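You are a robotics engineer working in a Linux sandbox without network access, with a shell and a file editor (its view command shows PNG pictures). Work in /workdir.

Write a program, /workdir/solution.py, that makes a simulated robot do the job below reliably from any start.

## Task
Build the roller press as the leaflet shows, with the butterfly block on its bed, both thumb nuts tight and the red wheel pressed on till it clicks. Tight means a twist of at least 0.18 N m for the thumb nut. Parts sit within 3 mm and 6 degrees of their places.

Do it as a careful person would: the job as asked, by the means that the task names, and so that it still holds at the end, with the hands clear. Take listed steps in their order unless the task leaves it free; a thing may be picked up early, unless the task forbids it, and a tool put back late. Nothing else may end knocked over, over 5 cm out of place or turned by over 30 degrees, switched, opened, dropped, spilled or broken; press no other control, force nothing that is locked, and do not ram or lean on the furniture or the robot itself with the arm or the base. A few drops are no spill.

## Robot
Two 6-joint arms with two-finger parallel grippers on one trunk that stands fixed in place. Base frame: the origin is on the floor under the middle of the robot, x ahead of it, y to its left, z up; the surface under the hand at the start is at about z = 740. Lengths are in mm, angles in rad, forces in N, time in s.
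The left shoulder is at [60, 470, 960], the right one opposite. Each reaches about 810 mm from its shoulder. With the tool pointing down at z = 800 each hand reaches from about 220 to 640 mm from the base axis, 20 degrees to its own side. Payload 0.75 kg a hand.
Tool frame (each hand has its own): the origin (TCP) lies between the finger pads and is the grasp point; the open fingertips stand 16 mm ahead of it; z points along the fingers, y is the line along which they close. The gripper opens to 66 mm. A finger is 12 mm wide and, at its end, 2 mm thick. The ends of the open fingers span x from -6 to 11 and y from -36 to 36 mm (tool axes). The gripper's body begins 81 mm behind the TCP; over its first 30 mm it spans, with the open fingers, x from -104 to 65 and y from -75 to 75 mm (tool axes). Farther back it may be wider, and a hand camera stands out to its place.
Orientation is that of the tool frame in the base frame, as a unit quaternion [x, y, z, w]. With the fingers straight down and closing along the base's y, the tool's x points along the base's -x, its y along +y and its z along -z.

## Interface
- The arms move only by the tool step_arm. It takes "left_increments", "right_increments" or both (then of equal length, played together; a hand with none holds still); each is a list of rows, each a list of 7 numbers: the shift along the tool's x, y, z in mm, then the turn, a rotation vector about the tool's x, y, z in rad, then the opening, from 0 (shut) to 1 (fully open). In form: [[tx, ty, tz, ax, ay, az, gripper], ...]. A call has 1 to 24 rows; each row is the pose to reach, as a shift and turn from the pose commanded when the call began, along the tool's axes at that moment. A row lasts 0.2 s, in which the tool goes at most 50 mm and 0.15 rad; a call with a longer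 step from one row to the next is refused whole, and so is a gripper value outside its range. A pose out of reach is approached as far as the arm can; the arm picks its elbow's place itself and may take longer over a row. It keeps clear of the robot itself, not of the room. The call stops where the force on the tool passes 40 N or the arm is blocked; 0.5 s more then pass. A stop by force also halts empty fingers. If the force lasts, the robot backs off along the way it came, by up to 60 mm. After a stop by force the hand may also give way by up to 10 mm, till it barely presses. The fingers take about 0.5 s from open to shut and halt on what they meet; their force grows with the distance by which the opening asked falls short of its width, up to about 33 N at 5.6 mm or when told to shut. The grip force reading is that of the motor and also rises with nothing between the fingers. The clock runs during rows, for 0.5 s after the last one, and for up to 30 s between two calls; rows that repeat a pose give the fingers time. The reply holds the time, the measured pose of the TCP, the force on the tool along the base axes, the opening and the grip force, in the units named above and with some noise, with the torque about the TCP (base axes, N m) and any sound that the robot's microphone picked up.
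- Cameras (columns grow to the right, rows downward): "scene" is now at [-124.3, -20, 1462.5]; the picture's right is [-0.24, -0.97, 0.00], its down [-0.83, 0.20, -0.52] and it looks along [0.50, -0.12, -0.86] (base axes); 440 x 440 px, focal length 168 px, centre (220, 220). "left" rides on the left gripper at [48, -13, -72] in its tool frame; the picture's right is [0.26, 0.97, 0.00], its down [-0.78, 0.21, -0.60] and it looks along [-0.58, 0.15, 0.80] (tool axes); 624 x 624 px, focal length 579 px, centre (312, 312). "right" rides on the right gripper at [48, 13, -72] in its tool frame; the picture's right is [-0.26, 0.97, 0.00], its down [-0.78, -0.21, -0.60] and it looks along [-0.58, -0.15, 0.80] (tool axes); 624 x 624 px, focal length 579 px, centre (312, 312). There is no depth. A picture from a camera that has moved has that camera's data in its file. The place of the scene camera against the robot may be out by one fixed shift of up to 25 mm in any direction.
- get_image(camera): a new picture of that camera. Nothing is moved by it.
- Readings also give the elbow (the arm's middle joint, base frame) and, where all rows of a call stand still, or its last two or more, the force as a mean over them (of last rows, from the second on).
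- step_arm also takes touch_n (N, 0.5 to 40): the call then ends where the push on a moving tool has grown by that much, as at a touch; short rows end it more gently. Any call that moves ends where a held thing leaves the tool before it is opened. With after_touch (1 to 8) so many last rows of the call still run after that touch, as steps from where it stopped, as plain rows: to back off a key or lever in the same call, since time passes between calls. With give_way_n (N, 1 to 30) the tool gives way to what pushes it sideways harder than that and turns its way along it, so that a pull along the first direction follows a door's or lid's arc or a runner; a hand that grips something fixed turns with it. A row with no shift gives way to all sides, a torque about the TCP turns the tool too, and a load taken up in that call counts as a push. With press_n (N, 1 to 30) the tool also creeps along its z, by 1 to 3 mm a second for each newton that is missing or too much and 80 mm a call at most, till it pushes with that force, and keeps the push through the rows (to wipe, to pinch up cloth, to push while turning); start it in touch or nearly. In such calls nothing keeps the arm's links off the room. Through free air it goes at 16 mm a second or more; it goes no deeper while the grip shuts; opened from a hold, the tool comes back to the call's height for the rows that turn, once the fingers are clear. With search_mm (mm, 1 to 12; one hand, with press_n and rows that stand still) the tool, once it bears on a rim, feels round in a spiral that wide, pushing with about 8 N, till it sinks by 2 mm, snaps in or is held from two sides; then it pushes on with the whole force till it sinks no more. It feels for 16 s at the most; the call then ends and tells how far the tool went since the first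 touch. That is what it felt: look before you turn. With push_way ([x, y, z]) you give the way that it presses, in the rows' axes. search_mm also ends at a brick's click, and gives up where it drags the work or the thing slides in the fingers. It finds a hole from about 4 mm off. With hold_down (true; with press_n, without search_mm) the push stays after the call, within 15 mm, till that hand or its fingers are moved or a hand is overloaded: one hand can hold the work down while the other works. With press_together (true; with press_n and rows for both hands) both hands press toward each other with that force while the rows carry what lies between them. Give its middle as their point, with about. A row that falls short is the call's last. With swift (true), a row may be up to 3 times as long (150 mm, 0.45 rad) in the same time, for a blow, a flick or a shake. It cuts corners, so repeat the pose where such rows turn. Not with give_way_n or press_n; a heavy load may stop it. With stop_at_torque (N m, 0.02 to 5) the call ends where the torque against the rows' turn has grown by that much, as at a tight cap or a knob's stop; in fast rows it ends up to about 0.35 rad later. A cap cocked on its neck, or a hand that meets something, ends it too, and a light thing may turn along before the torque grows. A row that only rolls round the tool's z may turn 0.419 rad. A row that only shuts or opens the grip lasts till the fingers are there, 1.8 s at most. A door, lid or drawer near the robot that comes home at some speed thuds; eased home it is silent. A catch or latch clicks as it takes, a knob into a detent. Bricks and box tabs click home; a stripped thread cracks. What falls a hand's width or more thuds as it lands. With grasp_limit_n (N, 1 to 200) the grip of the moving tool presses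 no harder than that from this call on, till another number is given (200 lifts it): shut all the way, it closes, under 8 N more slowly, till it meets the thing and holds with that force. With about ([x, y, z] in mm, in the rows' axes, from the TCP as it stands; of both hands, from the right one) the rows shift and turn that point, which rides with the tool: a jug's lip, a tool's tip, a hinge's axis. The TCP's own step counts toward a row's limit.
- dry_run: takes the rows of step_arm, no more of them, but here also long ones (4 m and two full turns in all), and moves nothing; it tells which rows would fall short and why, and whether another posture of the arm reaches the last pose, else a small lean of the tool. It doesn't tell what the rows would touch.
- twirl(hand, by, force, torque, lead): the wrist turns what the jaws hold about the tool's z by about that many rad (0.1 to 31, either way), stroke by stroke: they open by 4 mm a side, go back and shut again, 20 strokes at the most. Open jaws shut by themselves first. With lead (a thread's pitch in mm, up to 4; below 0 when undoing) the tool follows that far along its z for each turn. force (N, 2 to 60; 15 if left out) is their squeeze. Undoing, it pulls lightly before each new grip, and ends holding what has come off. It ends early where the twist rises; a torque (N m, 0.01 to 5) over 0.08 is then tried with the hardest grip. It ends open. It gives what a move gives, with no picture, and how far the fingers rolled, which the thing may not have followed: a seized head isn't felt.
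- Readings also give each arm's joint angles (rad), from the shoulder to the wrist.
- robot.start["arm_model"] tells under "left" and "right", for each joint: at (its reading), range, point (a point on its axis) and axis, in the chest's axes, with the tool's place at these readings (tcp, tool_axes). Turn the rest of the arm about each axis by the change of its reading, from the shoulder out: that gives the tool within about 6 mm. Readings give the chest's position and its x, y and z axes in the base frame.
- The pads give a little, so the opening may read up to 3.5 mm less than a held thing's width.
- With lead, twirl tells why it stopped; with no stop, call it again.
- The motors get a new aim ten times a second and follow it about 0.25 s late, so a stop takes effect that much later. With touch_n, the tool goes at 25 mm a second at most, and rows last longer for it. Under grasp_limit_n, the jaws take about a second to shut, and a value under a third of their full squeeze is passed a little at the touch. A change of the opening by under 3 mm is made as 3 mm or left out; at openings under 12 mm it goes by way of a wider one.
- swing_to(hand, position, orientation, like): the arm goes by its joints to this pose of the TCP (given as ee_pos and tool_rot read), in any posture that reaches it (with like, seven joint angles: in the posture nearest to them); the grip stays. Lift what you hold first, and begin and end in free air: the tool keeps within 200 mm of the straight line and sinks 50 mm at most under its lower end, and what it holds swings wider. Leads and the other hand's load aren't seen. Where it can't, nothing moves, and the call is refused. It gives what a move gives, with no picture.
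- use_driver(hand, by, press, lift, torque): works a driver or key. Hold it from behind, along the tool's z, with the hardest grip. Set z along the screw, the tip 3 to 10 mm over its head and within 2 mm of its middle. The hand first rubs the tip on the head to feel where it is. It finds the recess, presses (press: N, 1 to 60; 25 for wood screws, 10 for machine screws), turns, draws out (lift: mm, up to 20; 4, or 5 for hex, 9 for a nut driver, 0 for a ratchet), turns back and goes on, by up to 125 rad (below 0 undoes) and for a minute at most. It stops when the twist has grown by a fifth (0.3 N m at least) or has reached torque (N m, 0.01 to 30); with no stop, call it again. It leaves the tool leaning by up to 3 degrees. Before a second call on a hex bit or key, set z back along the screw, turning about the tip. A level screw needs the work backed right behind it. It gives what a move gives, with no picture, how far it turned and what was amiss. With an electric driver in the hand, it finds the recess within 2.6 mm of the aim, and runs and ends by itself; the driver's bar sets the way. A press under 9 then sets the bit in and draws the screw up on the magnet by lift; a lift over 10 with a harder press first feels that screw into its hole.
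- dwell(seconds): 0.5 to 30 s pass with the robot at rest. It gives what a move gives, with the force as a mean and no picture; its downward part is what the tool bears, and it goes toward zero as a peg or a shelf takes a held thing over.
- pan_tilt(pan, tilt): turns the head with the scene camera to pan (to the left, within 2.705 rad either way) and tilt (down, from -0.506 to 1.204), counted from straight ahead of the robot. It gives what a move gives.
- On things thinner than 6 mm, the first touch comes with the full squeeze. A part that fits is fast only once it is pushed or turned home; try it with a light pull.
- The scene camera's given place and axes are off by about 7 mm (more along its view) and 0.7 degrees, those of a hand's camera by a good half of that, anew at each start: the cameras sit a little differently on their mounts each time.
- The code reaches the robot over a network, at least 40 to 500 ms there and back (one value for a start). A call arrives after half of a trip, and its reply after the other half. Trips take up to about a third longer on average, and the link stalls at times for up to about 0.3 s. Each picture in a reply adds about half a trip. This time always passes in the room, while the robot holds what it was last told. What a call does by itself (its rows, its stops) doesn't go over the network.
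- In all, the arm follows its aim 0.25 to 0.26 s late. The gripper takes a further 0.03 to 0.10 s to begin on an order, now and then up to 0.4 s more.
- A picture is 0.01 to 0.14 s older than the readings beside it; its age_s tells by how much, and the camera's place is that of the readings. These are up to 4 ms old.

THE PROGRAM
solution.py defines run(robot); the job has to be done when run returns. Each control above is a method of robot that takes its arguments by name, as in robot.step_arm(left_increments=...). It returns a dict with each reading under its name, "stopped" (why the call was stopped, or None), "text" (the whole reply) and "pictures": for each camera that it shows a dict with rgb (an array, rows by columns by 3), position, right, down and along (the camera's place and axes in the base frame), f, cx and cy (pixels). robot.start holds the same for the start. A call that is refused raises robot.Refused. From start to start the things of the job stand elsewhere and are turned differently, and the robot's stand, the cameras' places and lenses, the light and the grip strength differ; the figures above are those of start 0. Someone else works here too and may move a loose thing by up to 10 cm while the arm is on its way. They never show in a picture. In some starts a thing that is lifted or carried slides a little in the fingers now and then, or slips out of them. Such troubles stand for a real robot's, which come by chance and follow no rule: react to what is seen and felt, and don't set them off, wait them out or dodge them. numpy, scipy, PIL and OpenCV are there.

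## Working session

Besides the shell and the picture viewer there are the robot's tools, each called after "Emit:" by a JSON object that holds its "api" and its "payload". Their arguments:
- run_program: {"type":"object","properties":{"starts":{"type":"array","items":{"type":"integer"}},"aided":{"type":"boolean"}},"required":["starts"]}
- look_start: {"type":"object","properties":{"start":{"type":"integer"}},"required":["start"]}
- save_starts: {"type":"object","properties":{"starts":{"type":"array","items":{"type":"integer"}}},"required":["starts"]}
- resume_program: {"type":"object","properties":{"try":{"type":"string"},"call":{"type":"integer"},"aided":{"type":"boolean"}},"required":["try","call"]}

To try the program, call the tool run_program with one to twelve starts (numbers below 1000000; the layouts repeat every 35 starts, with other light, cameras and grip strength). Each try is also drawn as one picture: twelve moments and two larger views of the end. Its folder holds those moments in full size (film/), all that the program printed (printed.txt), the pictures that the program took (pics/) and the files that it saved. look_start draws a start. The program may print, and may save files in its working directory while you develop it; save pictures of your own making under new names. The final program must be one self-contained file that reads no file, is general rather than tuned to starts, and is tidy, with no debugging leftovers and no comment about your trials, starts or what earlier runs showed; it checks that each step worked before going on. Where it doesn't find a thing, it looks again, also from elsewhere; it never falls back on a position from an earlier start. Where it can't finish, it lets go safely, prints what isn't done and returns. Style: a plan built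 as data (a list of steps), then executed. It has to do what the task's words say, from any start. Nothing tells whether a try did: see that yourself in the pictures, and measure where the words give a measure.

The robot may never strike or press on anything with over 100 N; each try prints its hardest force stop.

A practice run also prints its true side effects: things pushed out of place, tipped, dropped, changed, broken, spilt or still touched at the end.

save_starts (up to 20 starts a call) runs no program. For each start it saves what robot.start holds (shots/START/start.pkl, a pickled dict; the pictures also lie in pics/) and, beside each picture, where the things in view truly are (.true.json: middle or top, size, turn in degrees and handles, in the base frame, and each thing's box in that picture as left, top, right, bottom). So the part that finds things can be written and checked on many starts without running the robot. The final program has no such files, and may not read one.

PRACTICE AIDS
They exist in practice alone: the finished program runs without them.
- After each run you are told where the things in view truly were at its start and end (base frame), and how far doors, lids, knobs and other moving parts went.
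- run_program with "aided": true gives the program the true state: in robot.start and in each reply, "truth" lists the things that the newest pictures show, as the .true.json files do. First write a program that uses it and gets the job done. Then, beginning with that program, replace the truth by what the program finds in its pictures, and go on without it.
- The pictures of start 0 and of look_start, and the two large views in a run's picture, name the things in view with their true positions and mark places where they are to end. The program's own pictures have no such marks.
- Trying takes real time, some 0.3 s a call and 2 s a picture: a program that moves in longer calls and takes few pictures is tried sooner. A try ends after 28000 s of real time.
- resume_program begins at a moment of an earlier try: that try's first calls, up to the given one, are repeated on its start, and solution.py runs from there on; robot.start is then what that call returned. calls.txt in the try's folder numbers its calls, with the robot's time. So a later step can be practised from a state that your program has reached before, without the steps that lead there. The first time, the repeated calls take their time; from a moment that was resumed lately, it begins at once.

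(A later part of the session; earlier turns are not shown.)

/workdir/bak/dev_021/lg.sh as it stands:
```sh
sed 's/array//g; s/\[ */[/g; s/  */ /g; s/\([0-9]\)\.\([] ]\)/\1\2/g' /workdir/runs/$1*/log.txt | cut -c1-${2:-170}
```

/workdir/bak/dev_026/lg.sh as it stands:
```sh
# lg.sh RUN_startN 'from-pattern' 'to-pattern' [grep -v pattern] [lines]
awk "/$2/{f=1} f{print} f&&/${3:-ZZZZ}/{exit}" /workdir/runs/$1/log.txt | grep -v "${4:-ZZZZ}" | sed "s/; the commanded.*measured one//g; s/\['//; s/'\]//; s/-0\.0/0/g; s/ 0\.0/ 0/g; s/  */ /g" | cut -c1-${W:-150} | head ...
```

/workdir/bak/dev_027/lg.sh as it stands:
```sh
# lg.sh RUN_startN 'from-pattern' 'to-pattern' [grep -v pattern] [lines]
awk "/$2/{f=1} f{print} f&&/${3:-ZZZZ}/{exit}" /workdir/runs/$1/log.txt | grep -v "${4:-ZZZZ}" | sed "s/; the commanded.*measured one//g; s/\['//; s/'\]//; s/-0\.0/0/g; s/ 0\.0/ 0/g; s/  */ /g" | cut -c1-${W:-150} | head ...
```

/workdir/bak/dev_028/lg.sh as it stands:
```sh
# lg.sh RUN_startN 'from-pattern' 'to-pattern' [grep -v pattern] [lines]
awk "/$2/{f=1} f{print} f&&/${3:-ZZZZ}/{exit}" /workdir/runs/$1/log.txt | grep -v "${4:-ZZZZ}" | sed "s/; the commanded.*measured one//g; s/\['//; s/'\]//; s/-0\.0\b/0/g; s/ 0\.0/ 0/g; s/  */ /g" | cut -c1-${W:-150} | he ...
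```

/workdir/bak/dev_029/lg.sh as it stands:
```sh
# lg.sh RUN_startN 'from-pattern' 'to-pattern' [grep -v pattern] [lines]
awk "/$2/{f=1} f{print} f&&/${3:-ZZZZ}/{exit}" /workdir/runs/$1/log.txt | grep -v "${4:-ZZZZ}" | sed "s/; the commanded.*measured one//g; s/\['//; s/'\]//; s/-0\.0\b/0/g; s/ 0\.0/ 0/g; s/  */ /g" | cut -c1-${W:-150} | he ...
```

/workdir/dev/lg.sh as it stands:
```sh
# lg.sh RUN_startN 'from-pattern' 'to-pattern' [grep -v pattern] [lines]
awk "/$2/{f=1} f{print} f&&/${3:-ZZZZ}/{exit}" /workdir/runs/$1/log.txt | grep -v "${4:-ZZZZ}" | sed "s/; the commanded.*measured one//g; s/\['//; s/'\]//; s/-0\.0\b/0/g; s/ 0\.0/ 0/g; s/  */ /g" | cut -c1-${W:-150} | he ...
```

```bash
cd /workdir/dev && W=180 sh lg.sh 029_start7 'STEP 13' 'xxxxx' ' see ' 150
```

```text
[722 1333] STEP 13 thumb nut
[722 1333] take right thumb nut lean 2 w 25 453.6 -504.7 740.4 -1.4 1.0 179.9
[725 1341] exam thumb nut e51 p96 s100 u3 453.6 -504.7 740.6 -1.2 1.3 179.9
[730 1348] took 24.9 -1.1 -0.2 0.1 -0.1 0.1 0.1
[741 1373] attend eyes 2 q 0.9 0.5 1.4 0 1.3 -2.7
[742 1376] bring 17 off 0.8 -0.4 15.7 0 -0.3 0 F 0.2 0.4 2.2 w 24.9
[745 1379] adv off 0.4 0.1 7.6 0 -0.1 -0.1 F 0.6 0.3 9.1 w 24.9
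[747 1379] ENTERED thumb nut 0 0 0
[747 1379] CHECKPOINT before screw cpu 159
[751 1386] roll -1.63 q -1.641 tw -0.047 w 25.2 F 3.9 4.3 8.4 | 0.9 0.5 16.4 -177.3 1.1 41.4
[752 1389] roll -0.51 q -0.525 tw -0.016 w 24.9 F 2.7 3.5 8.3 | 1.6 -0.4 15.4 -179.3 3.4 -22.7
[753 1391] roll 0.61 q 0.604 tw 000 w 24.9 F -0.8 0.7 7.4 | 0.5 -1.5 14.7 178.3 2.7 -86.8
[754 1394] roll 1.73 q 1.719 tw -0.064 w 24.9 F 1.8 1.6 7.5 | -0.8 -0.9 14.4 177.5 -0.1 -150.6
[755 1396] roll 2.80 q 2.791 tw -0.057 w 24.6 F 1.5 2.6 2.6 | -0.4 0.5 13.9 179.6 -1.8 147.7
[755 1396] stroke 040 of 0.100
[770 1418] roll -1.67 q -1.684 tw -0.020 w 24.9 F 2.3 2.6 8.1 | 1.9 0.9 13.8 -176.5 0.3 44.2
[771 1420] roll -0.55 q -0.567 tw 023 w 24.6 F 2.7 2.8 5.9 | 1.9 -0.6 13.4 -178.4 3.8 -19.8
[772 1422] roll 0.57 q 0.559 tw -0.009 w 24.6 F -1.2 -1.2 3.3 | 1.0 -1.2 12.6 178.1 3.7 -83.9
[773 1425] roll 1.69 q 1.679 tw -0.014 w 24.6 F -0.5 -0.1 4.7 | -0.5 -0.8 11.9 176.6 0.4 -147.8
[774 1427] roll 2.80 q 2.786 tw -0.067 w 24.3 F 1.5 0.6 2.5 | -0.4 0.2 11.6 178.9 -2.3 148.5
[774 1427] stroke 040 of 0.100
[785 1445] roll -1.68 q -1.693 tw -0.028 w 24.9 F 1.8 1.7 8.6 | 1.1 0.3 13.2 -178.8 0.1 45.3
[786 1448] roll -0.56 q -0.574 tw -0.048 w 24.9 F 0.6 0 7.3 | 1.4 -0.6 13.0 -178.9 1.5 -18.7
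[787 1450] roll 0.56 q 0.550 tw -0.018 w 24.9 F -0.2 -0.7 6.4 | 0.4 -1.1 12.1 179.7 2.0 -83.0
[788 1452] roll 1.68 q 1.669 tw -0.044 w 24.9 F 1.5 1.8 8.6 | -0.6 -0.6 11.9 178.8 0.9 -147.1
[789 1455] roll 2.80 q 2.787 tw -0.059 w 24.6 F -0.5 -1.2 3.4 | -0.7 0.3 11.5 179.1 -0.1 149.0
[789 1455] stroke 040 of 0.100
[800 1471] roll -1.68 q -1.698 tw -0.060 w 24.9 F 1.6 1.5 7.7 | 0.7 0.4 12.5 -178.7 -0.5 46.1
[801 1474] roll -0.56 q -0.578 tw -0.024 w 24.9 F 0.7 1.1 9.8 | 0.7 0 12.0 -178.5 1.5 -18.1
[802 1476] roll 0.56 q 0.548 tw 023 w 24.9 F 0 0.5 7.3 | 0.6 0.1 11.6 -179.8 2.6 -82.3
[803 1479] roll 1.68 q 1.669 tw -0.021 w 24.9 F 0.4 -0.5 5.7 | -0.1 -0.2 11.1 178.6 1.8 -146.4
[804 1481] roll 2.80 q 2.789 tw -0.039 w 24.9 F 0.8 -0.3 7.4 | -0.1 0.6 10.6 178.6 0 149.2
[804 1481] stroke 040 of 0.100
[817 1500] roll -1.67 q -1.681 tw -0.074 w 24.3 F 1.3 0.8 6.9 | 0.7 0.6 10.5 -178.6 -1.3 45.8
[818 1503] roll -0.55 q -0.567 tw -0.016 w 24.6 F 3.5 3.6 8.5 | 1.0 0 9.9 -178.0 1.3 -18.3
[819 1505] roll 0.57 q 0.553 tw -0.037 w 24.3 F 4.3 6.6 12.3 | 0.4 -0.2 9.5 -179.6 3.0 -82.1
[820 1508] roll 1.69 q 1.679 tw 021 w 24.6 F 0.5 1.0 9.1 | -0.2 -0.1 8.9 178.3 2.1 -146.6
[821 1510] roll 2.80 q 2.787 tw -0.044 w 24.6 F 0.8 2.1 12.0 | -0.2 0.9 8.7 178.1 -0.1 149.7
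[821 1510] stroke 042 of 0.100
[833 1526] release [] F 3.5 4.4 0.8 w 46.5
[839 1532] DONE thumb nut off 0 -0.2 2.0 -2.8 1.0 -0.1
[839 1532] CHECKPOINT thumb nut cpu 161
[839 1532] STEP 14 thumb nut
[839 1532] take right thumb nut lean 1 w 25 501.3 -164.4 740.0 0.3 -1.4 -180.0
[843 1545] exam thumb nut e59 p98 s100 u3 501.2 -164.5 740.1 0.2 -1.8 -180.0
[848 1553] took 24.9 -0.4 0.2 0 0 -0.3 0
[861 1584] attend eyes 2 q 1.1 0.8 0.8 0 1.5 -2.5
[862 1586] bring 17 off -0.5 0 16.4 0.1 0 0 F -3.0 -5.5 -0.5 w 24.9
[865 1589] adv off 0.2 0.9 7.8 0.3 -0.3 0 F 3.1 5.4 11.2 w 24.9
[867 1589] ENTERED thumb nut 0 0 0
[867 1589] CHECKPOINT before screw cpu 165
[871 1597] roll -1.39 q -1.401 tw -0.025 w 24.9 F 1.5 3.1 8.9 | 1.5 -0.1 16.8 -179.2 0.2 41.5
[872 1600] roll -0.27 q -0.283 tw -0.034 w 24.6 F -0.9 -0.4 10.1 | 2.0 -2.0 16.6 -179.6 1.2 -22.6
[873 1602] roll 0.85 q 0.841 tw -0.041 w 24.6 F -1.5 -3.1 8.6 | 0 -3.2 16.2 179.9 1.5 -86.8
[874 1605] roll 1.97 q 1.960 tw -0.056 w 24.6 F -1.6 -2.8 4.6 | -2.0 -2.4 15.9 179.1 0.7 -150.9
[875 1607] roll 2.80 q 2.791 tw -0.054 w 24.6 F 3.4 7.3 9.7 | -2.0 -0.8 15.9 179.1 0.2 161.5
[875 1607] stroke 050 of 0.260
[886 1624] roll -1.67 q -1.676 tw 012 w 24.6 F 2.5 5.3 10.4 | 0.6 -0.3 14.5 -178.7 -0.4 57.5
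[887 1626] roll -0.55 q -0.557 tw -0.002 w 24.6 F -0.7 -2.7 7.9 | 0.8 -1.0 14.0 -178.3 1.7 -6.6
[888 1628] roll 0.57 q 0.559 tw -0.034 w 24.6 F -3.0 -6.5 7.7 | 0 -1.5 13.5 180.0 2.8 -70.5
[889 1631] roll 1.69 q 1.679 tw 008 w 24.6 F 1.5 3.9 11.3 | -0.2 -1.2 13.0 178.5 1.9 -134.6
[890 1633] roll 2.80 q 2.789 tw -0.049 w 24.6 F 2.3 3.9 9.3 | -0.2 -0.8 12.6 178.4 0.2 161.8
[890 1633] stroke 050 of 0.260
[903 1653] roll -1.67 q -1.684 tw -0.062 w 24.9 F 0.9 0.9 8.8 | 0.1 -1.2 13.1 -178.7 -1.1 58.4
[904 1656] roll -0.55 q -0.567 tw 021 w 25.2 F 0.2 -0.3 8.7 | 0.1 -0.7 12.4 -177.5 1.5 -5.6
[905 1658] roll 0.57 q 0.559 tw -0.028 w 24.9 F -1.9 -3.8 4.8 | 0 -0.6 11.9 -179.4 3.5 -70.0
[906 1660] roll 1.69 q 1.679 tw -0.064 w 24.9 F -0.3 -0.5 7.4 | 0.4 -0.8 11.0 178.2 2.7 -134.2
[907 1663] roll 2.80 q 2.791 tw -0.068 w 24.9 F 0.8 1.1 8.2 | 0.4 -1.3 10.9 177.8 0.4 162.0
[907 1663] stroke 053 of 0.260
[922 1685] roll -1.67 q -1.686 tw -0.077 w 25.2 F 1.0 1.9 8.7 | 1.1 0.5 13.4 -178.2 -2.2 58.8
[923 1687] roll -0.55 q -0.564 tw -0.055 w 25.2 F 3.5 8.4 11.1 | 1.6 -1.1 12.3 -176.7 1.3 -5.5
[924 1689] roll 0.57 q 0.555 tw -0.022 w 24.9 F -1.7 -5.5 5.7 | 0.9 -2.7 11.8 -179.2 3.5 -69.7
[925 1692] roll 1.69 q 1.676 tw -0.039 w 24.9 F -0.1 1.3 7.5 | -1.3 -2.5 11.1 177.8 2.7 -133.8
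[926 1694] roll 2.80 q 2.793 tw -0.035 w 25.2 F -2.8 -3.2 3.3 | -1.7 -0.4 10.6 177.1 -0.5 162.2
[926 1694] stroke 053 of 0.260
[941 1717] roll -1.69 q -1.703 tw -0.016 w 24.6 F -0.4 -1.4 9.0 | 0.5 -0.5 13.9 -178.6 0.5 58.4
[942 1719] roll -0.57 q -0.583 tw -0.023 w 24.6 F -3.1 -6.3 8.0 | 0.8 -1.3 13.7 -179.0 1.9 -5.6
[943 1722] roll 0.55 q 0.538 tw -0.080 w 24.6 F -0.6 -1.5 11.3 | 0.3 -1.8 12.8 179.5 2.3 -69.7
[944 1724] roll 1.67 q 1.656 tw -0.064 w 24.6 F 2.1 3.2 13.4 | -0.5 -1.6 12.4 178.7 1.2 -133.7
[945 1726] roll 2.79 q 2.779 tw -0.027 w 24.6 F -0.3 -2.4 6.2 | -0.8 -0.9 12.4 179.2 -0.3 161.8
[945 1726] stroke 057 of 0.260
[960 1748] roll -1.67 q -1.681 tw -0.097 w 25.2 F -1.5 -3.8 8.1 | 0.3 -0.7 8.8 -177.7 -0.3 57.5
[961 1751] roll -0.55 q -0.559 tw -0.075 w 24.9 F 2.6 5.4 10.8 | 0.3 -1.1 8.5 -178.0 2.8 -6.7
[962 1753] roll 0.57 q 0.557 tw -0.004 w 24.9 F 0.5 -0.6 8.9 | 0.2 -1.4 7.6 179.3 3.5 -70.6
[963 1756] roll 1.69 q 1.684 tw -0.091 w 24.9 F 1.3 1.5 8.6 | -0.1 -1.4 7.0 177.5 1.5 -135.1
[964 1758] roll 2.80 q 2.791 tw -0.012 w 24.6 F 2.6 5.4 10.3 | -0.2 -1.2 6.7 178.4 -1.0 161.4
[964 1758] stroke 058 of 0.260
[970 1766] SHOVED thumb nut 0.47->0.61
[977 1777] roll -1.68 q -1.695 tw -0.063 w 25.2 F -2.3 -4.5 6.5 | 0.5 0.2 10.8 -177.8 -0.7 58.5
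[978 1780] roll -0.56 q -0.571 tw -0.035 w 25.2 F 0.8 0.5 15.0 | 1.0 -0.9 10.1 -177.9 2.2 -5.9
[979 1782] roll 0.56 q 0.550 tw -0.047 w 25.2 F -1.5 -1.0 10.9 | 0.1 -1.7 9.7 179.8 3.4 -70.0
[980 1784] roll 1.68 q 1.667 tw -0.041 w 25.2 F -1.1 -1.3 9.7 | -1.0 -1.8 8.8 177.6 2.1 -133.8
[981 1787] roll 2.80 q 2.745 tw -0.463 w 24.6 F -1.0 -5.8 4.4 | -0.4 -0.6 7.9 177.9 -0.6 164.3
[981 1787] stroke 0.183 of 0.260
[992 1803] roll -2.23 q -2.267 tw -0.339 w 24.9 F -0.5 -0.1 7.2 | 0.2 -2.8 7.2 -179.6 -2.2 91.9
[993 1804] roll -2.03 q -2.040 tw -0.049 w 24.6 F 2.0 5.6 11.2 | -0.5 -3.5 6.6 -178.8 -2.0 79.0
[994 1806] roll -1.47 q -1.511 tw -0.362 w 23.7 F 0.2 4.5 3.5 | -5.4 -7.5 6.0 -177.0 -0.7 49.2
[994 1806] stroke 0.250 of 0.260
[1008 1825] stroke 0.250 of 0.248
[1008 1825] release [] F 2.4 6.2 12.7 w 24.9
[1014 1832] DONE thumb nut off -0.1 -0.2 -0.4 -1.8 0.1 0
[1014 1832] CHECKPOINT thumb nut cpu 168
[1014 1832] STEP 13 thumb nut
[1023 1857] BEHOLD False 2 0.81
[1023 1857] take right thumb nut lean 1 w 25 365.6 -94.1 862.0 0.6 0.8 -79.5
[1031 1876] adv -1.6 -2.1 -3.4
[1033 1878] took 25.2 -3.6 0.2 4.0 -0.1 0.1 -0.1
[1038 1888] attend eyes 2 q 0.9 0.5 1.4 0 1.2 -2.7
[1038 1888] CHECKPOINT before screw cpu 171
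[1042 1895] roll -1.62 q -1.639 tw -0.051 w 25.2 F 1.3 0.7 8.4 | 3.3 2.5 15.9 -178.9 0.2 41.6
[1043 1898] roll -0.50 q -0.517 tw -0.042 w 25.2 F 1.6 2.2 10.5 | 4.1 -1.2 15.7 -179.6 1.1 -22.8
[1044 1900] roll 0.62 q 0.606 tw 002 w 25.2 F 1.6 1.9 9.2 | 0.6 -3.8 15.2 179.3 0.9 -87.0
[1045 1902] roll 1.74 q 1.724 tw -0.016 w 25.2 F 3.6 4.0 11.9 | -3.0 -1.8 14.9 179.0 -0.3 -151.2
[1046 1905] roll 2.80 q 2.791 tw -0.032 w 25.2 F 3.2 2.1 7.7 | -2.9 2.2 14.4 179.8 -1.1 147.7
[1046 1905] stroke 042 of 0.260
[1059 1924] roll -1.68 q -1.693 tw -0.071 w 24.6 F 0.9 2.1 7.9 | 0.5 0.3 7.7 -177.1 0.3 44.7
[1060 1927] roll -0.56 q -0.572 tw -0.088 w 24.6 F 0.5 1.1 6.6 | 0.3 0 7.4 -178.4 3.4 -19.5
[1061 1929] roll 0.56 q 0.539 tw -0.074 w 24.6 F -0.4 1.3 9.0 | 0.3 -0.3 6.6 178.6 3.5 -82.8
[1062 1932] roll 1.68 q 1.660 tw -0.144 w 24.6 F 1.9 0.1 9.3 | 0.2 -0.2 6.6 177.2 1.0 -146.7
[1063 1933] roll 2.24 q 2.215 tw -0.206 w 24.6 F -0.1 -0.6 7.7 | 0.1 0.1 6.5 177.7 -0.6 -178.7
[1064 1934] roll 2.44 q 2.417 tw -0.199 w 24.6 F 1.2 1.9 9.0 | 0.1 0.2 6.5 178.0 -0.9 169.8
[1065 1936] roll 2.64 q 2.615 tw -0.218 w 24.6 F 3.6 3.1 12.9 | 0.4 0.4 6.2 178.3 -1.3 158.4
[1066 1937] roll 2.80 q 2.772 tw -0.203 w 24.3 F -0.2 -0.5 7.3 | 0.3 0.1 6.1 178.7 -1.5 149.3
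[1066 1937] stroke 0.207 of 0.260
[1081 1958] roll -2.61 q -2.635 tw -0.210 w 24.9 F 0.2 1.7 8.5 | 0.2 0.8 6.9 -179.6 -0.4 98.7
[1082 1960] roll -2.41 q -2.454 tw -0.393 w 24.6 F -0.1 1.5 8.3 | 0.3 0.5 6.0 -179.6 -0.4 88.5
[1083 1961] roll -2.21 q -2.246 tw -0.284 w 24.6 F 0.8 2.2 8.5 | 0.4 0.3 5.9 -179.4 -0.3 76.6
[1083 1961] stroke 0.296 of 0.260
[1083 1961] release [] F 0.8 2.2 8.5 w 24.6
[1089 1967] DONE thumb nut off 0 0.1 -0.4 -2.2 1.6 -0.1
[1089 1967] CHECKPOINT thumb nut cpu 172
[1089 1967] STEP 15 wheel
[1089 1967] take left wheel lean 20 w 49 389.9 161.4 770.4 0 0.1 -88.3
[1094 1987] exam wheel e60 p98 s100 u2 390.0 161.4 770.5 0 0.2 -88.4
[1099 1995] took 48.3 -1.5 0.8 1.1 0 -0.2 0
[1106 2013] release 499.5 -41.7 765.4 0.1 0.6 159.9 F -4.1 2.9 3.6 w 48.3
[1111 2019] exam wheel e63 p99 s100 u14 502.1 -35.1 764.3 0.2 0.3 161.7
[1111 2019] take right wheel lean 18 w 49 502.1 -35.1 764.3 0.2 0.3 161.7
[1116 2034] exam wheel e67 p100 s100 u1 502.0 -35.3 764.5 0.2 0.2 161.7
[1121 2042] took 48.9 0.4 -1.2 0.2 0.3 -0.2 -0.1
[1131 2065] attend eyes 2 q 0.8 0.5 1.8 0.1 0.8 -1.2
[1132 2069] bring 22 off 22.2 0.4 -0.4 -0.1 0 -0.1 F -4.3 -4.1 1.0 w 48.9
[1135 2073] adv off 1.8 0.1 -0.5 -0.2 0.3 0.1 F -4.0 -4.6 1.0 w 48.9
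[1137 2073] ENTERED wheel 0 0 0
[1137 2073] CHECKPOINT before press_on cpu 183
[1138 2076] take left bridge lean 20 w 50 337.3 -31.2 850.3 0.1 0.1 -78.9
[1147 2091] took 49.5 1.5 -0.1 0.5 -0.1 0.1 -0.2
[1148 2093] push r F 4.6 -1.1 -3.3 at -2.4 0.2 0.1 -179.8 9.8 -0.5 w 48.9 l F 6.5 2.2 6.0 at -92.8 0.5 68.8 179.8 20.9 178.8 w 49.5
[1149 2094] step_arm {} STOP:stopped in row 4 (left hand): the arm was blocked (arm near the other arm)
[1149 2094] TROUBLE stopped in row 4 (left hand): the arm was blocked (arm near the other arm)
```

View /workdir/runs/029_start7/film.png

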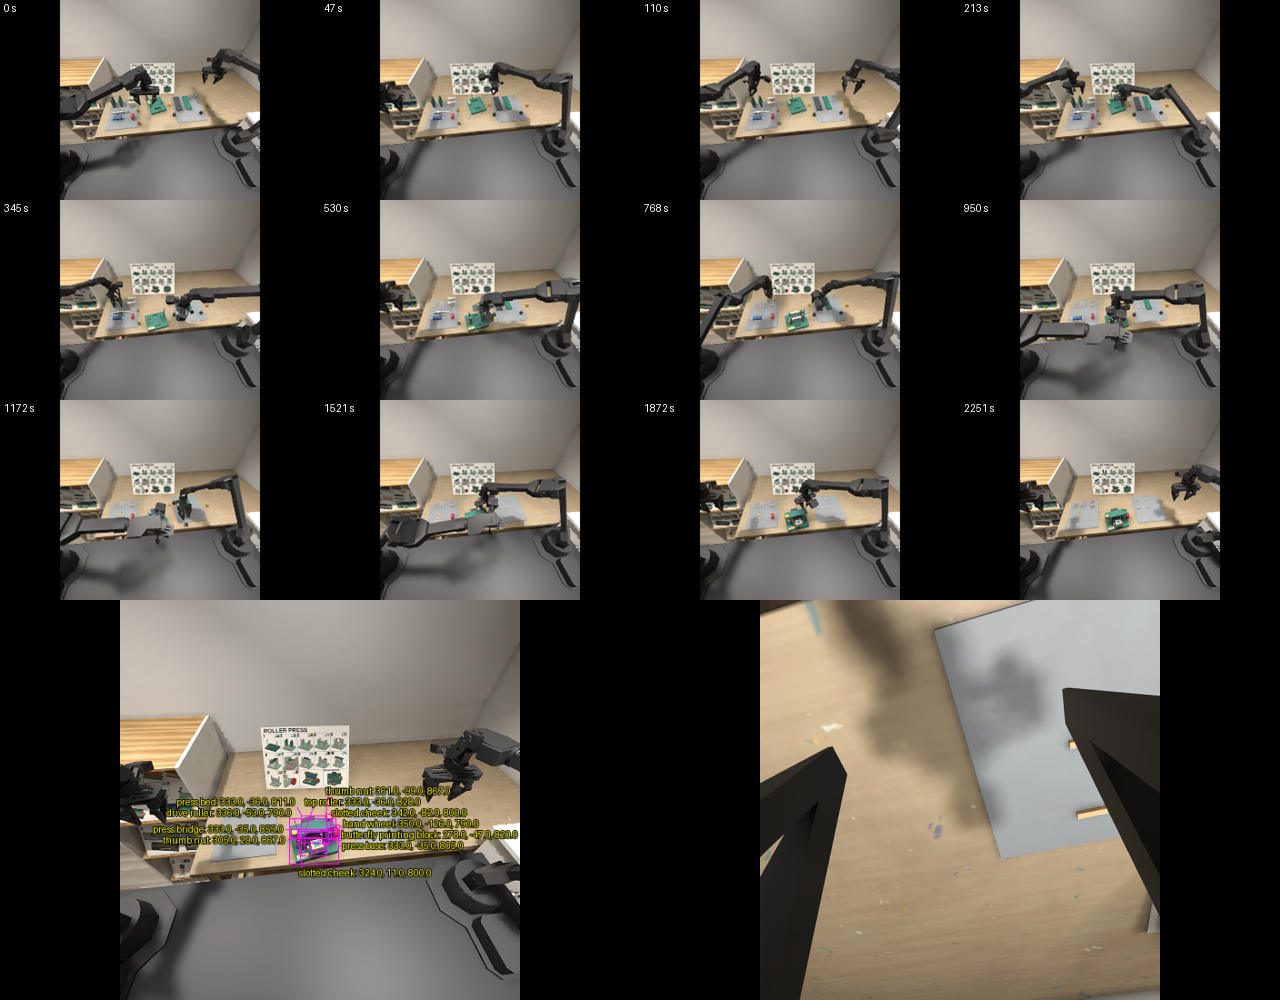

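```bash
cd /workdir/dev && for s in 11 26; do echo == $s; W=130 sh lg.sh 029_start$s 'STEP 13' 'STEP 15' ' see ' 400 | awk '/roll/{split($0,a," "); printf "%s:%s ", $4, $8; next} {print}' | cut -c1-260; done
```

```text
== 11
[681 1138] STEP 13 thumb nut
[681 1138] take right thumb nut lean 1 w 25 386.3 -324.0 745.1 -0.9 -0.5 -180.0
[685 1149] exam thumb nut e60 p82 s100 u4 386.2 -324.0 745.2 -1.1 -0.9 -179.9
[690 1155] took 25.0 -1.3 -0.3 0.8 0 -0.1 0.2
[702 1186] attend eyes 2 q 1.1 0.8 0.8 0 1.5 -2.7
[703 1188] bring 17 off 0.3 -0.2 17.9 0 0.2 -0.1 F 5.6 11.9 -0.4 w 25.0
[706 1190] adv off -0.3 -0.7 7.8 0.1 0.2 0 F -0.5 -0.4 7.7 w 24.8
[708 1190] ENTERED thumb nut 0 0 0
[708 1190] CHECKPOINT before screw cpu 146
-1.56:-0.041 -0.44:-0.020 0.68:-0.039 1.80:-0.046 2.80:-0.034 [716 1206] stroke 040 of 0.100
-1.68:-0.045 -0.56:-0.041 0.56:-0.019 1.68:-0.047 2.80:-0.004 [733 1234] stroke 040 of 0.100
-1.67:-0.015 -0.55:-0.004 0.57:-0.023 1.69:-0.045 2.80:-0.024 [752 1264] stroke 040 of 0.100
-1.67:-0.009 -0.55:-0.044 0.57:019 1.69:-0.024 2.80:-0.034 [767 1289] stroke 040 of 0.100
-1.69:-0.058 -0.57:-0.053 0.55:-0.054 1.67:-0.040 2.79:-0.017 [786 1319] stroke 055 of 0.100
[794 1330] release [] F 0.9 1.4 -1.3 w 46.8
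[800 1335] DONE thumb nut off 0 -0.1 1.9 1.3 -0.5 0.1
[800 1335] CHECKPOINT thumb nut cpu 148
[800 1335] STEP 14 thumb nut
[800 1335] take right thumb nut lean 11 w 25 371.6 -428.0 740.4 9.1 5.3 173.2
[802 1341] exam thumb nut e64 p98 s100 u3 368.8 -422.1 745.9 -2.4 -14.2 138.7
[802 1341] TROUBLE the thumb nut lies otherwise than it seemed
[803 1343] STEP 14 thumb nut
[803 1343] take right thumb nut lean 14 w 25 368.8 -422.1 745.9 -2.4 -14.2 138.7
[806 1351] exam thumb nut e68 p80 s100 u3 368.3 -428.7 741.4 10.8 -13.5 -150.9
[806 1351] TROUBLE the thumb nut lies otherwise than it seemed
[807 1353] STEP 14 thumb nut
[807 1353] take right thumb nut lean 17 w 25 368.3 -428.7 741.4 10.8 -13.5 -150.9
[810 1360] exam thumb nut e62 p97 s100 u2 369.7 -424.8 749.4 1.3 1.7 -180.0
[810 1360] TROUBLE the thumb nut lies otherwise than it seemed
[811 1361] STEP 14 thumb nut
[811 1361] take right thumb nut lean 2 w 25 369.7 -424.8 749.4 1.3 1.7 -180.0
[814 1370] exam thumb nut e54 p92 s100 u8 370.3 -424.4 746.5 1.6 2.1 -180.0
[819 1377] took 25.2 -0.9 1.1 -0.8 0 -0.2 -0.2
[830 1399] attend eyes 2 q 0.9 0.5 1.4 0 1.3 -2.6
[831 1402] bring 17 off -0.3 0.3 15.4 0.1 0 0.1 F -4.4 -6.2 -2.6 w 25.2
[834 1404] adv off -0.2 -0.4 7.6 -0.1 0.1 -0.1 F 0.4 -0.2 12.9 w 25.0
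[836 1404] ENTERED thumb nut 0 0 0
[836 1404] CHECKPOINT before screw cpu 153
-1.50:013 -0.38:-0.030 0.74:001 1.86:-0.048 2.80:-0.031 [844 1420] stroke 026 of 0.260
-1.68:-0.038 -0.56:-0.013 0.56:-0.068 1.68:002 2.80:-0.051 [861 1448] stroke 040 of 0.260
-1.67:-0.101 -1.11:-0.018 01:016 1.13:-0.021 2.25:015 2.80:-0.031 [879 1476] stroke 040 of 0.260
-1.67:-0.089 -0.55:-0.005 0.57:-0.013 1.69:-0.066 2.80:-0.034 [898 1505] stroke 040 of 0.260
-1.70:-0.076 -0.58:-0.046 0.54:-0.019 1.66:-0.019 2.78:-0.033 [915 1533] stroke 047 of 0.260
-1.67:-0.064 -0.55:-0.060 0.57:-0.029 1.69:-0.071 2.80:-0.009 [934 1563] stroke 053 of 0.260
-1.67:-0.033 -0.55:-0.024 0.57:-0.058 1.69:-0.127 2.25:-0.121 2.80:-0.059 [954 1594] stroke 0.102 of 0.260
-2.25:-0.111 -1.69:-0.300 -1.49:-0.238 -1.29:-0.208 -1.09:-0.217 -0.89:-0.247 -0.69:-0.226 -0.49:-0.346 [976 1622] stroke 0.273 of 0.260
[976 1622] release [] F 4.5 1.7 4.7 w 24.6
[982 1629] DONE thumb nut off -0.3 0.6 -0.1 1.9 0.8 0.1
[982 1629] CHECKPOINT thumb nut cpu 156
[982 1629] STEP 13 thumb nut
[990 1642] BEHOLD False 2 0.81
[990 1642] take left thumb nut lean 1 w 25 308.0 33.6 862.2 1.2 -0.6 97.8
[998 1660] adv 0.9 0.1 4.7
[1000 1662] took 24.8 -0.2 0.5 -4.1 0.1 1.0 -0.2
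[1004 1668] attend eyes 2 q -1.0 0.6 1.3 0 1.3 -2.7
[1004 1668] CHECKPOINT before screw cpu 158
-1.60:-0.066 -0.48:-0.103 08:-0.167 0.64:-0.246 0.84:-0.317 1.04:-0.322 [1013 1682] stroke 0.295 of 0.260
[1013 1682] release [] F -5.3 7.6 16.0 w 24.4
[1019 1689] DONE thumb nut off 0 0.1 1.1 1.6 1.0 -0.1
[1019 1689] CHECKPOINT thumb nut cpu 159
[1019 1689] STEP 15 wheel
== 26
[865 1358] STEP 13 thumb nut
[865 1358] take right thumb nut lean 3 w 25 393.6 -546.7 741.6 2.6 1.5 -180.0
[868 1366] exam thumb nut e45 p98 s100 u7 393.6 -546.7 741.6 2.6 1.5 -180.0
[873 1373] took 24.6 -0.8 0.7 -0.2 -0.3 -0.3 0
[885 1401] attend eyes 2 q 1.1 0.7 1.1 0 1.5 -2.6
[886 1403] bring 17 off -0.6 -0.1 16.3 -0.1 0.2 -0.1 F -4.7 -9.9 -1.3 w 24.6
[889 1406] adv off -0.4 -0.4 7.6 -0.1 0 -0.2 F 2.8 4.5 11.0 w 24.6
[891 1406] ENTERED thumb nut 0 0 0
[891 1406] CHECKPOINT before screw cpu 171
-1.48:-0.066 -0.36:-0.025 0.76:-0.059 1.88:-0.007 2.80:-0.010 [899 1422] stroke 050 of 0.100
-1.65:-0.052 -0.53:-0.030 0.59:-0.024 1.71:-0.029 2.80:-0.068 [918 1452] stroke 050 of 0.100
-1.67:-0.018 -0.55:-0.035 0.57:-0.009 1.69:-0.067 2.80:-0.043 [933 1478] stroke 050 of 0.100
-1.66:-0.055 -0.54:-0.066 0.58:-0.018 1.70:-0.012 2.80:-0.035 [948 1504] stroke 050 of 0.100
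-1.69:-0.034 -0.57:-0.032 0.55:-0.047 1.67:-0.023 2.79:-0.020 [965 1532] stroke 050 of 0.100
[973 1544] release [] F 2.7 5.0 0.1 w 46.5
[979 1549] DONE thumb nut off 0.1 -0.5 1.8 1.3 0.3 -0.2
[979 1549] CHECKPOINT thumb nut cpu 173
[979 1549] STEP 14 thumb nut
[979 1549] take right thumb nut lean 1 w 25 297.7 -223.4 740.1 1.2 0.1 49.9
[982 1558] exam thumb nut e58 p91 s100 u4 297.7 -223.5 740.1 1.2 0.3 49.9
[987 1565] took 24.9 0.1 -0.1 -0.6 -0.1 0.3 -0.1
[997 1581] attend eyes 2 q 0.8 0.4 1.6 0 1.2 -2.6
[998 1583] bring 17 off -0.3 -0.9 17.1 -0.4 0 -0.2 F 0.7 0.6 2.5 w 24.9
[1001 1586] adv off 0.2 -0.5 8.0 -0.4 -0.2 -0.2 F 0.6 -0.2 9.1 w 24.8
[1003 1586] ENTERED thumb nut 0 0 0
[1003 1586] CHECKPOINT before screw cpu 177
-1.44:-0.038 -0.32:-0.017 0.80:-0.011 1.92:-0.057 2.80:-0.036 [1011 1602] stroke 035 of 0.260
-1.67:-0.101 -1.11:-0.082 01:-0.030 1.13:-0.058 2.25:-0.034 2.80:-0.061 [1027 1627] stroke 071 of 0.260
-1.67:-0.040 -0.55:-0.018 0.57:-0.004 1.69:-0.024 2.80:-0.012 [1046 1656] stroke 071 of 0.260
-1.68:-0.040 -0.56:-0.065 0.56:-0.040 1.68:-0.063 2.80:-0.023 [1065 1685] stroke 071 of 0.260
[1071 1692] SHOVED thumb nut 0.49->0.62
-1.67:-0.038 -0.55:-0.004 0.57:-0.004 1.69:-0.063 2.80:-0.074 [1080 1709] stroke 071 of 0.260
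-1.72:-0.072 -0.60:022 0.52:015 1.64:-0.032 2.76:-0.051 [1097 1737] stroke 071 of 0.260
-1.68:-0.095 -0.56:-0.055 0.56:038 1.68:-0.083 2.80:-0.085 [1116 1766] stroke 071 of 0.260
-1.71:-0.199 -1.51:-0.312 -1.31:-0.222 [1131 1786] stroke 0.244 of 0.260
-2.59:-0.322 -2.39:-0.221 -2.19:-0.128 [1148 1807] stroke 0.244 of 0.248
[1158 1820] stroke 0.244 of 0.236
[1158 1820] release [] F 1.9 3.2 9.1 w 24.4
[1164 1826] DONE thumb nut off -0.4 -0.1 0 0 -1.0 0
[1164 1826] CHECKPOINT thumb nut cpu 180
[1164 1826] STEP 13 thumb nut
[1173 1845] BEHOLD False 2 0.82
[1173 1845] take right thumb nut lean 2 w 25 313.1 -15.8 862.1 1.5 -0.3 89.8
[1182 1865] took 24.6 0.2 0.2 0.2 0 0 -0.1
[1187 1874] attend eyes 2 q 1.1 0.7 1.2 0 1.4 -2.6
[1187 1874] CHECKPOINT before screw cpu 183
-1.47:-0.076 -0.35:-0.030 0.77:-0.085 1.89:-0.165 2.45:-0.154 2.80:-0.182 [1196 1891] stroke 0.167 of 0.260
-2.24:-0.219 -2.04:-0.141 -1.48:-0.232 -1.28:-0.242 -1.08:-0.233 -0.88:-0.252 -0.68:-0.252 -0.48:-0.276 [1218 1920] stroke 0.260 of 0.260
[1218 1920] release [] F 2.2 2.2 5.8 w 24.4
[1224 1926] DONE thumb nut off 0.1 -0.1 0.6 -1.8 -1.3 -0.3
[1224 1926] CHECKPOINT thumb nut cpu 184
[1224 1926] STEP 15 wheel
```

```bash
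cd /workdir/dev; wc -l *.py
```

```text
   207 arm.py
    58 belief.py
    96 body.py
    14 build.py
    55 dims.py
    38 dv.py
     6 ed.py
    20 fakeworld.py
    16 feas.py
    66 flow.py
    22 gather.py
    93 geo.py
   137 hands.py
   427 job.py
    22 kin.py
   125 layout.py
    22 main.py
     9 mk.py
     7 off.py
   185 parts.py
    30 parts0.py
     8 plan_view.py
   252 reach.py
    56 rep.py
    22 rp.py
   153 scout.py
    13 sh.py
   118 shape.py
    14 sheet.py
   245 sight.py
    21 small.py
    27 sum.py
    38 tdet.py
     9 tr.py
    14 truth.py
   128 vis0.py
   341 world.py
    65 x_dev.py
    15 x_joint.py
    25 x_noise.py
    21 x_rep.py
    55 x_spy.py
    43 x_survey.py
    13 x_try.py
  3351 total
```

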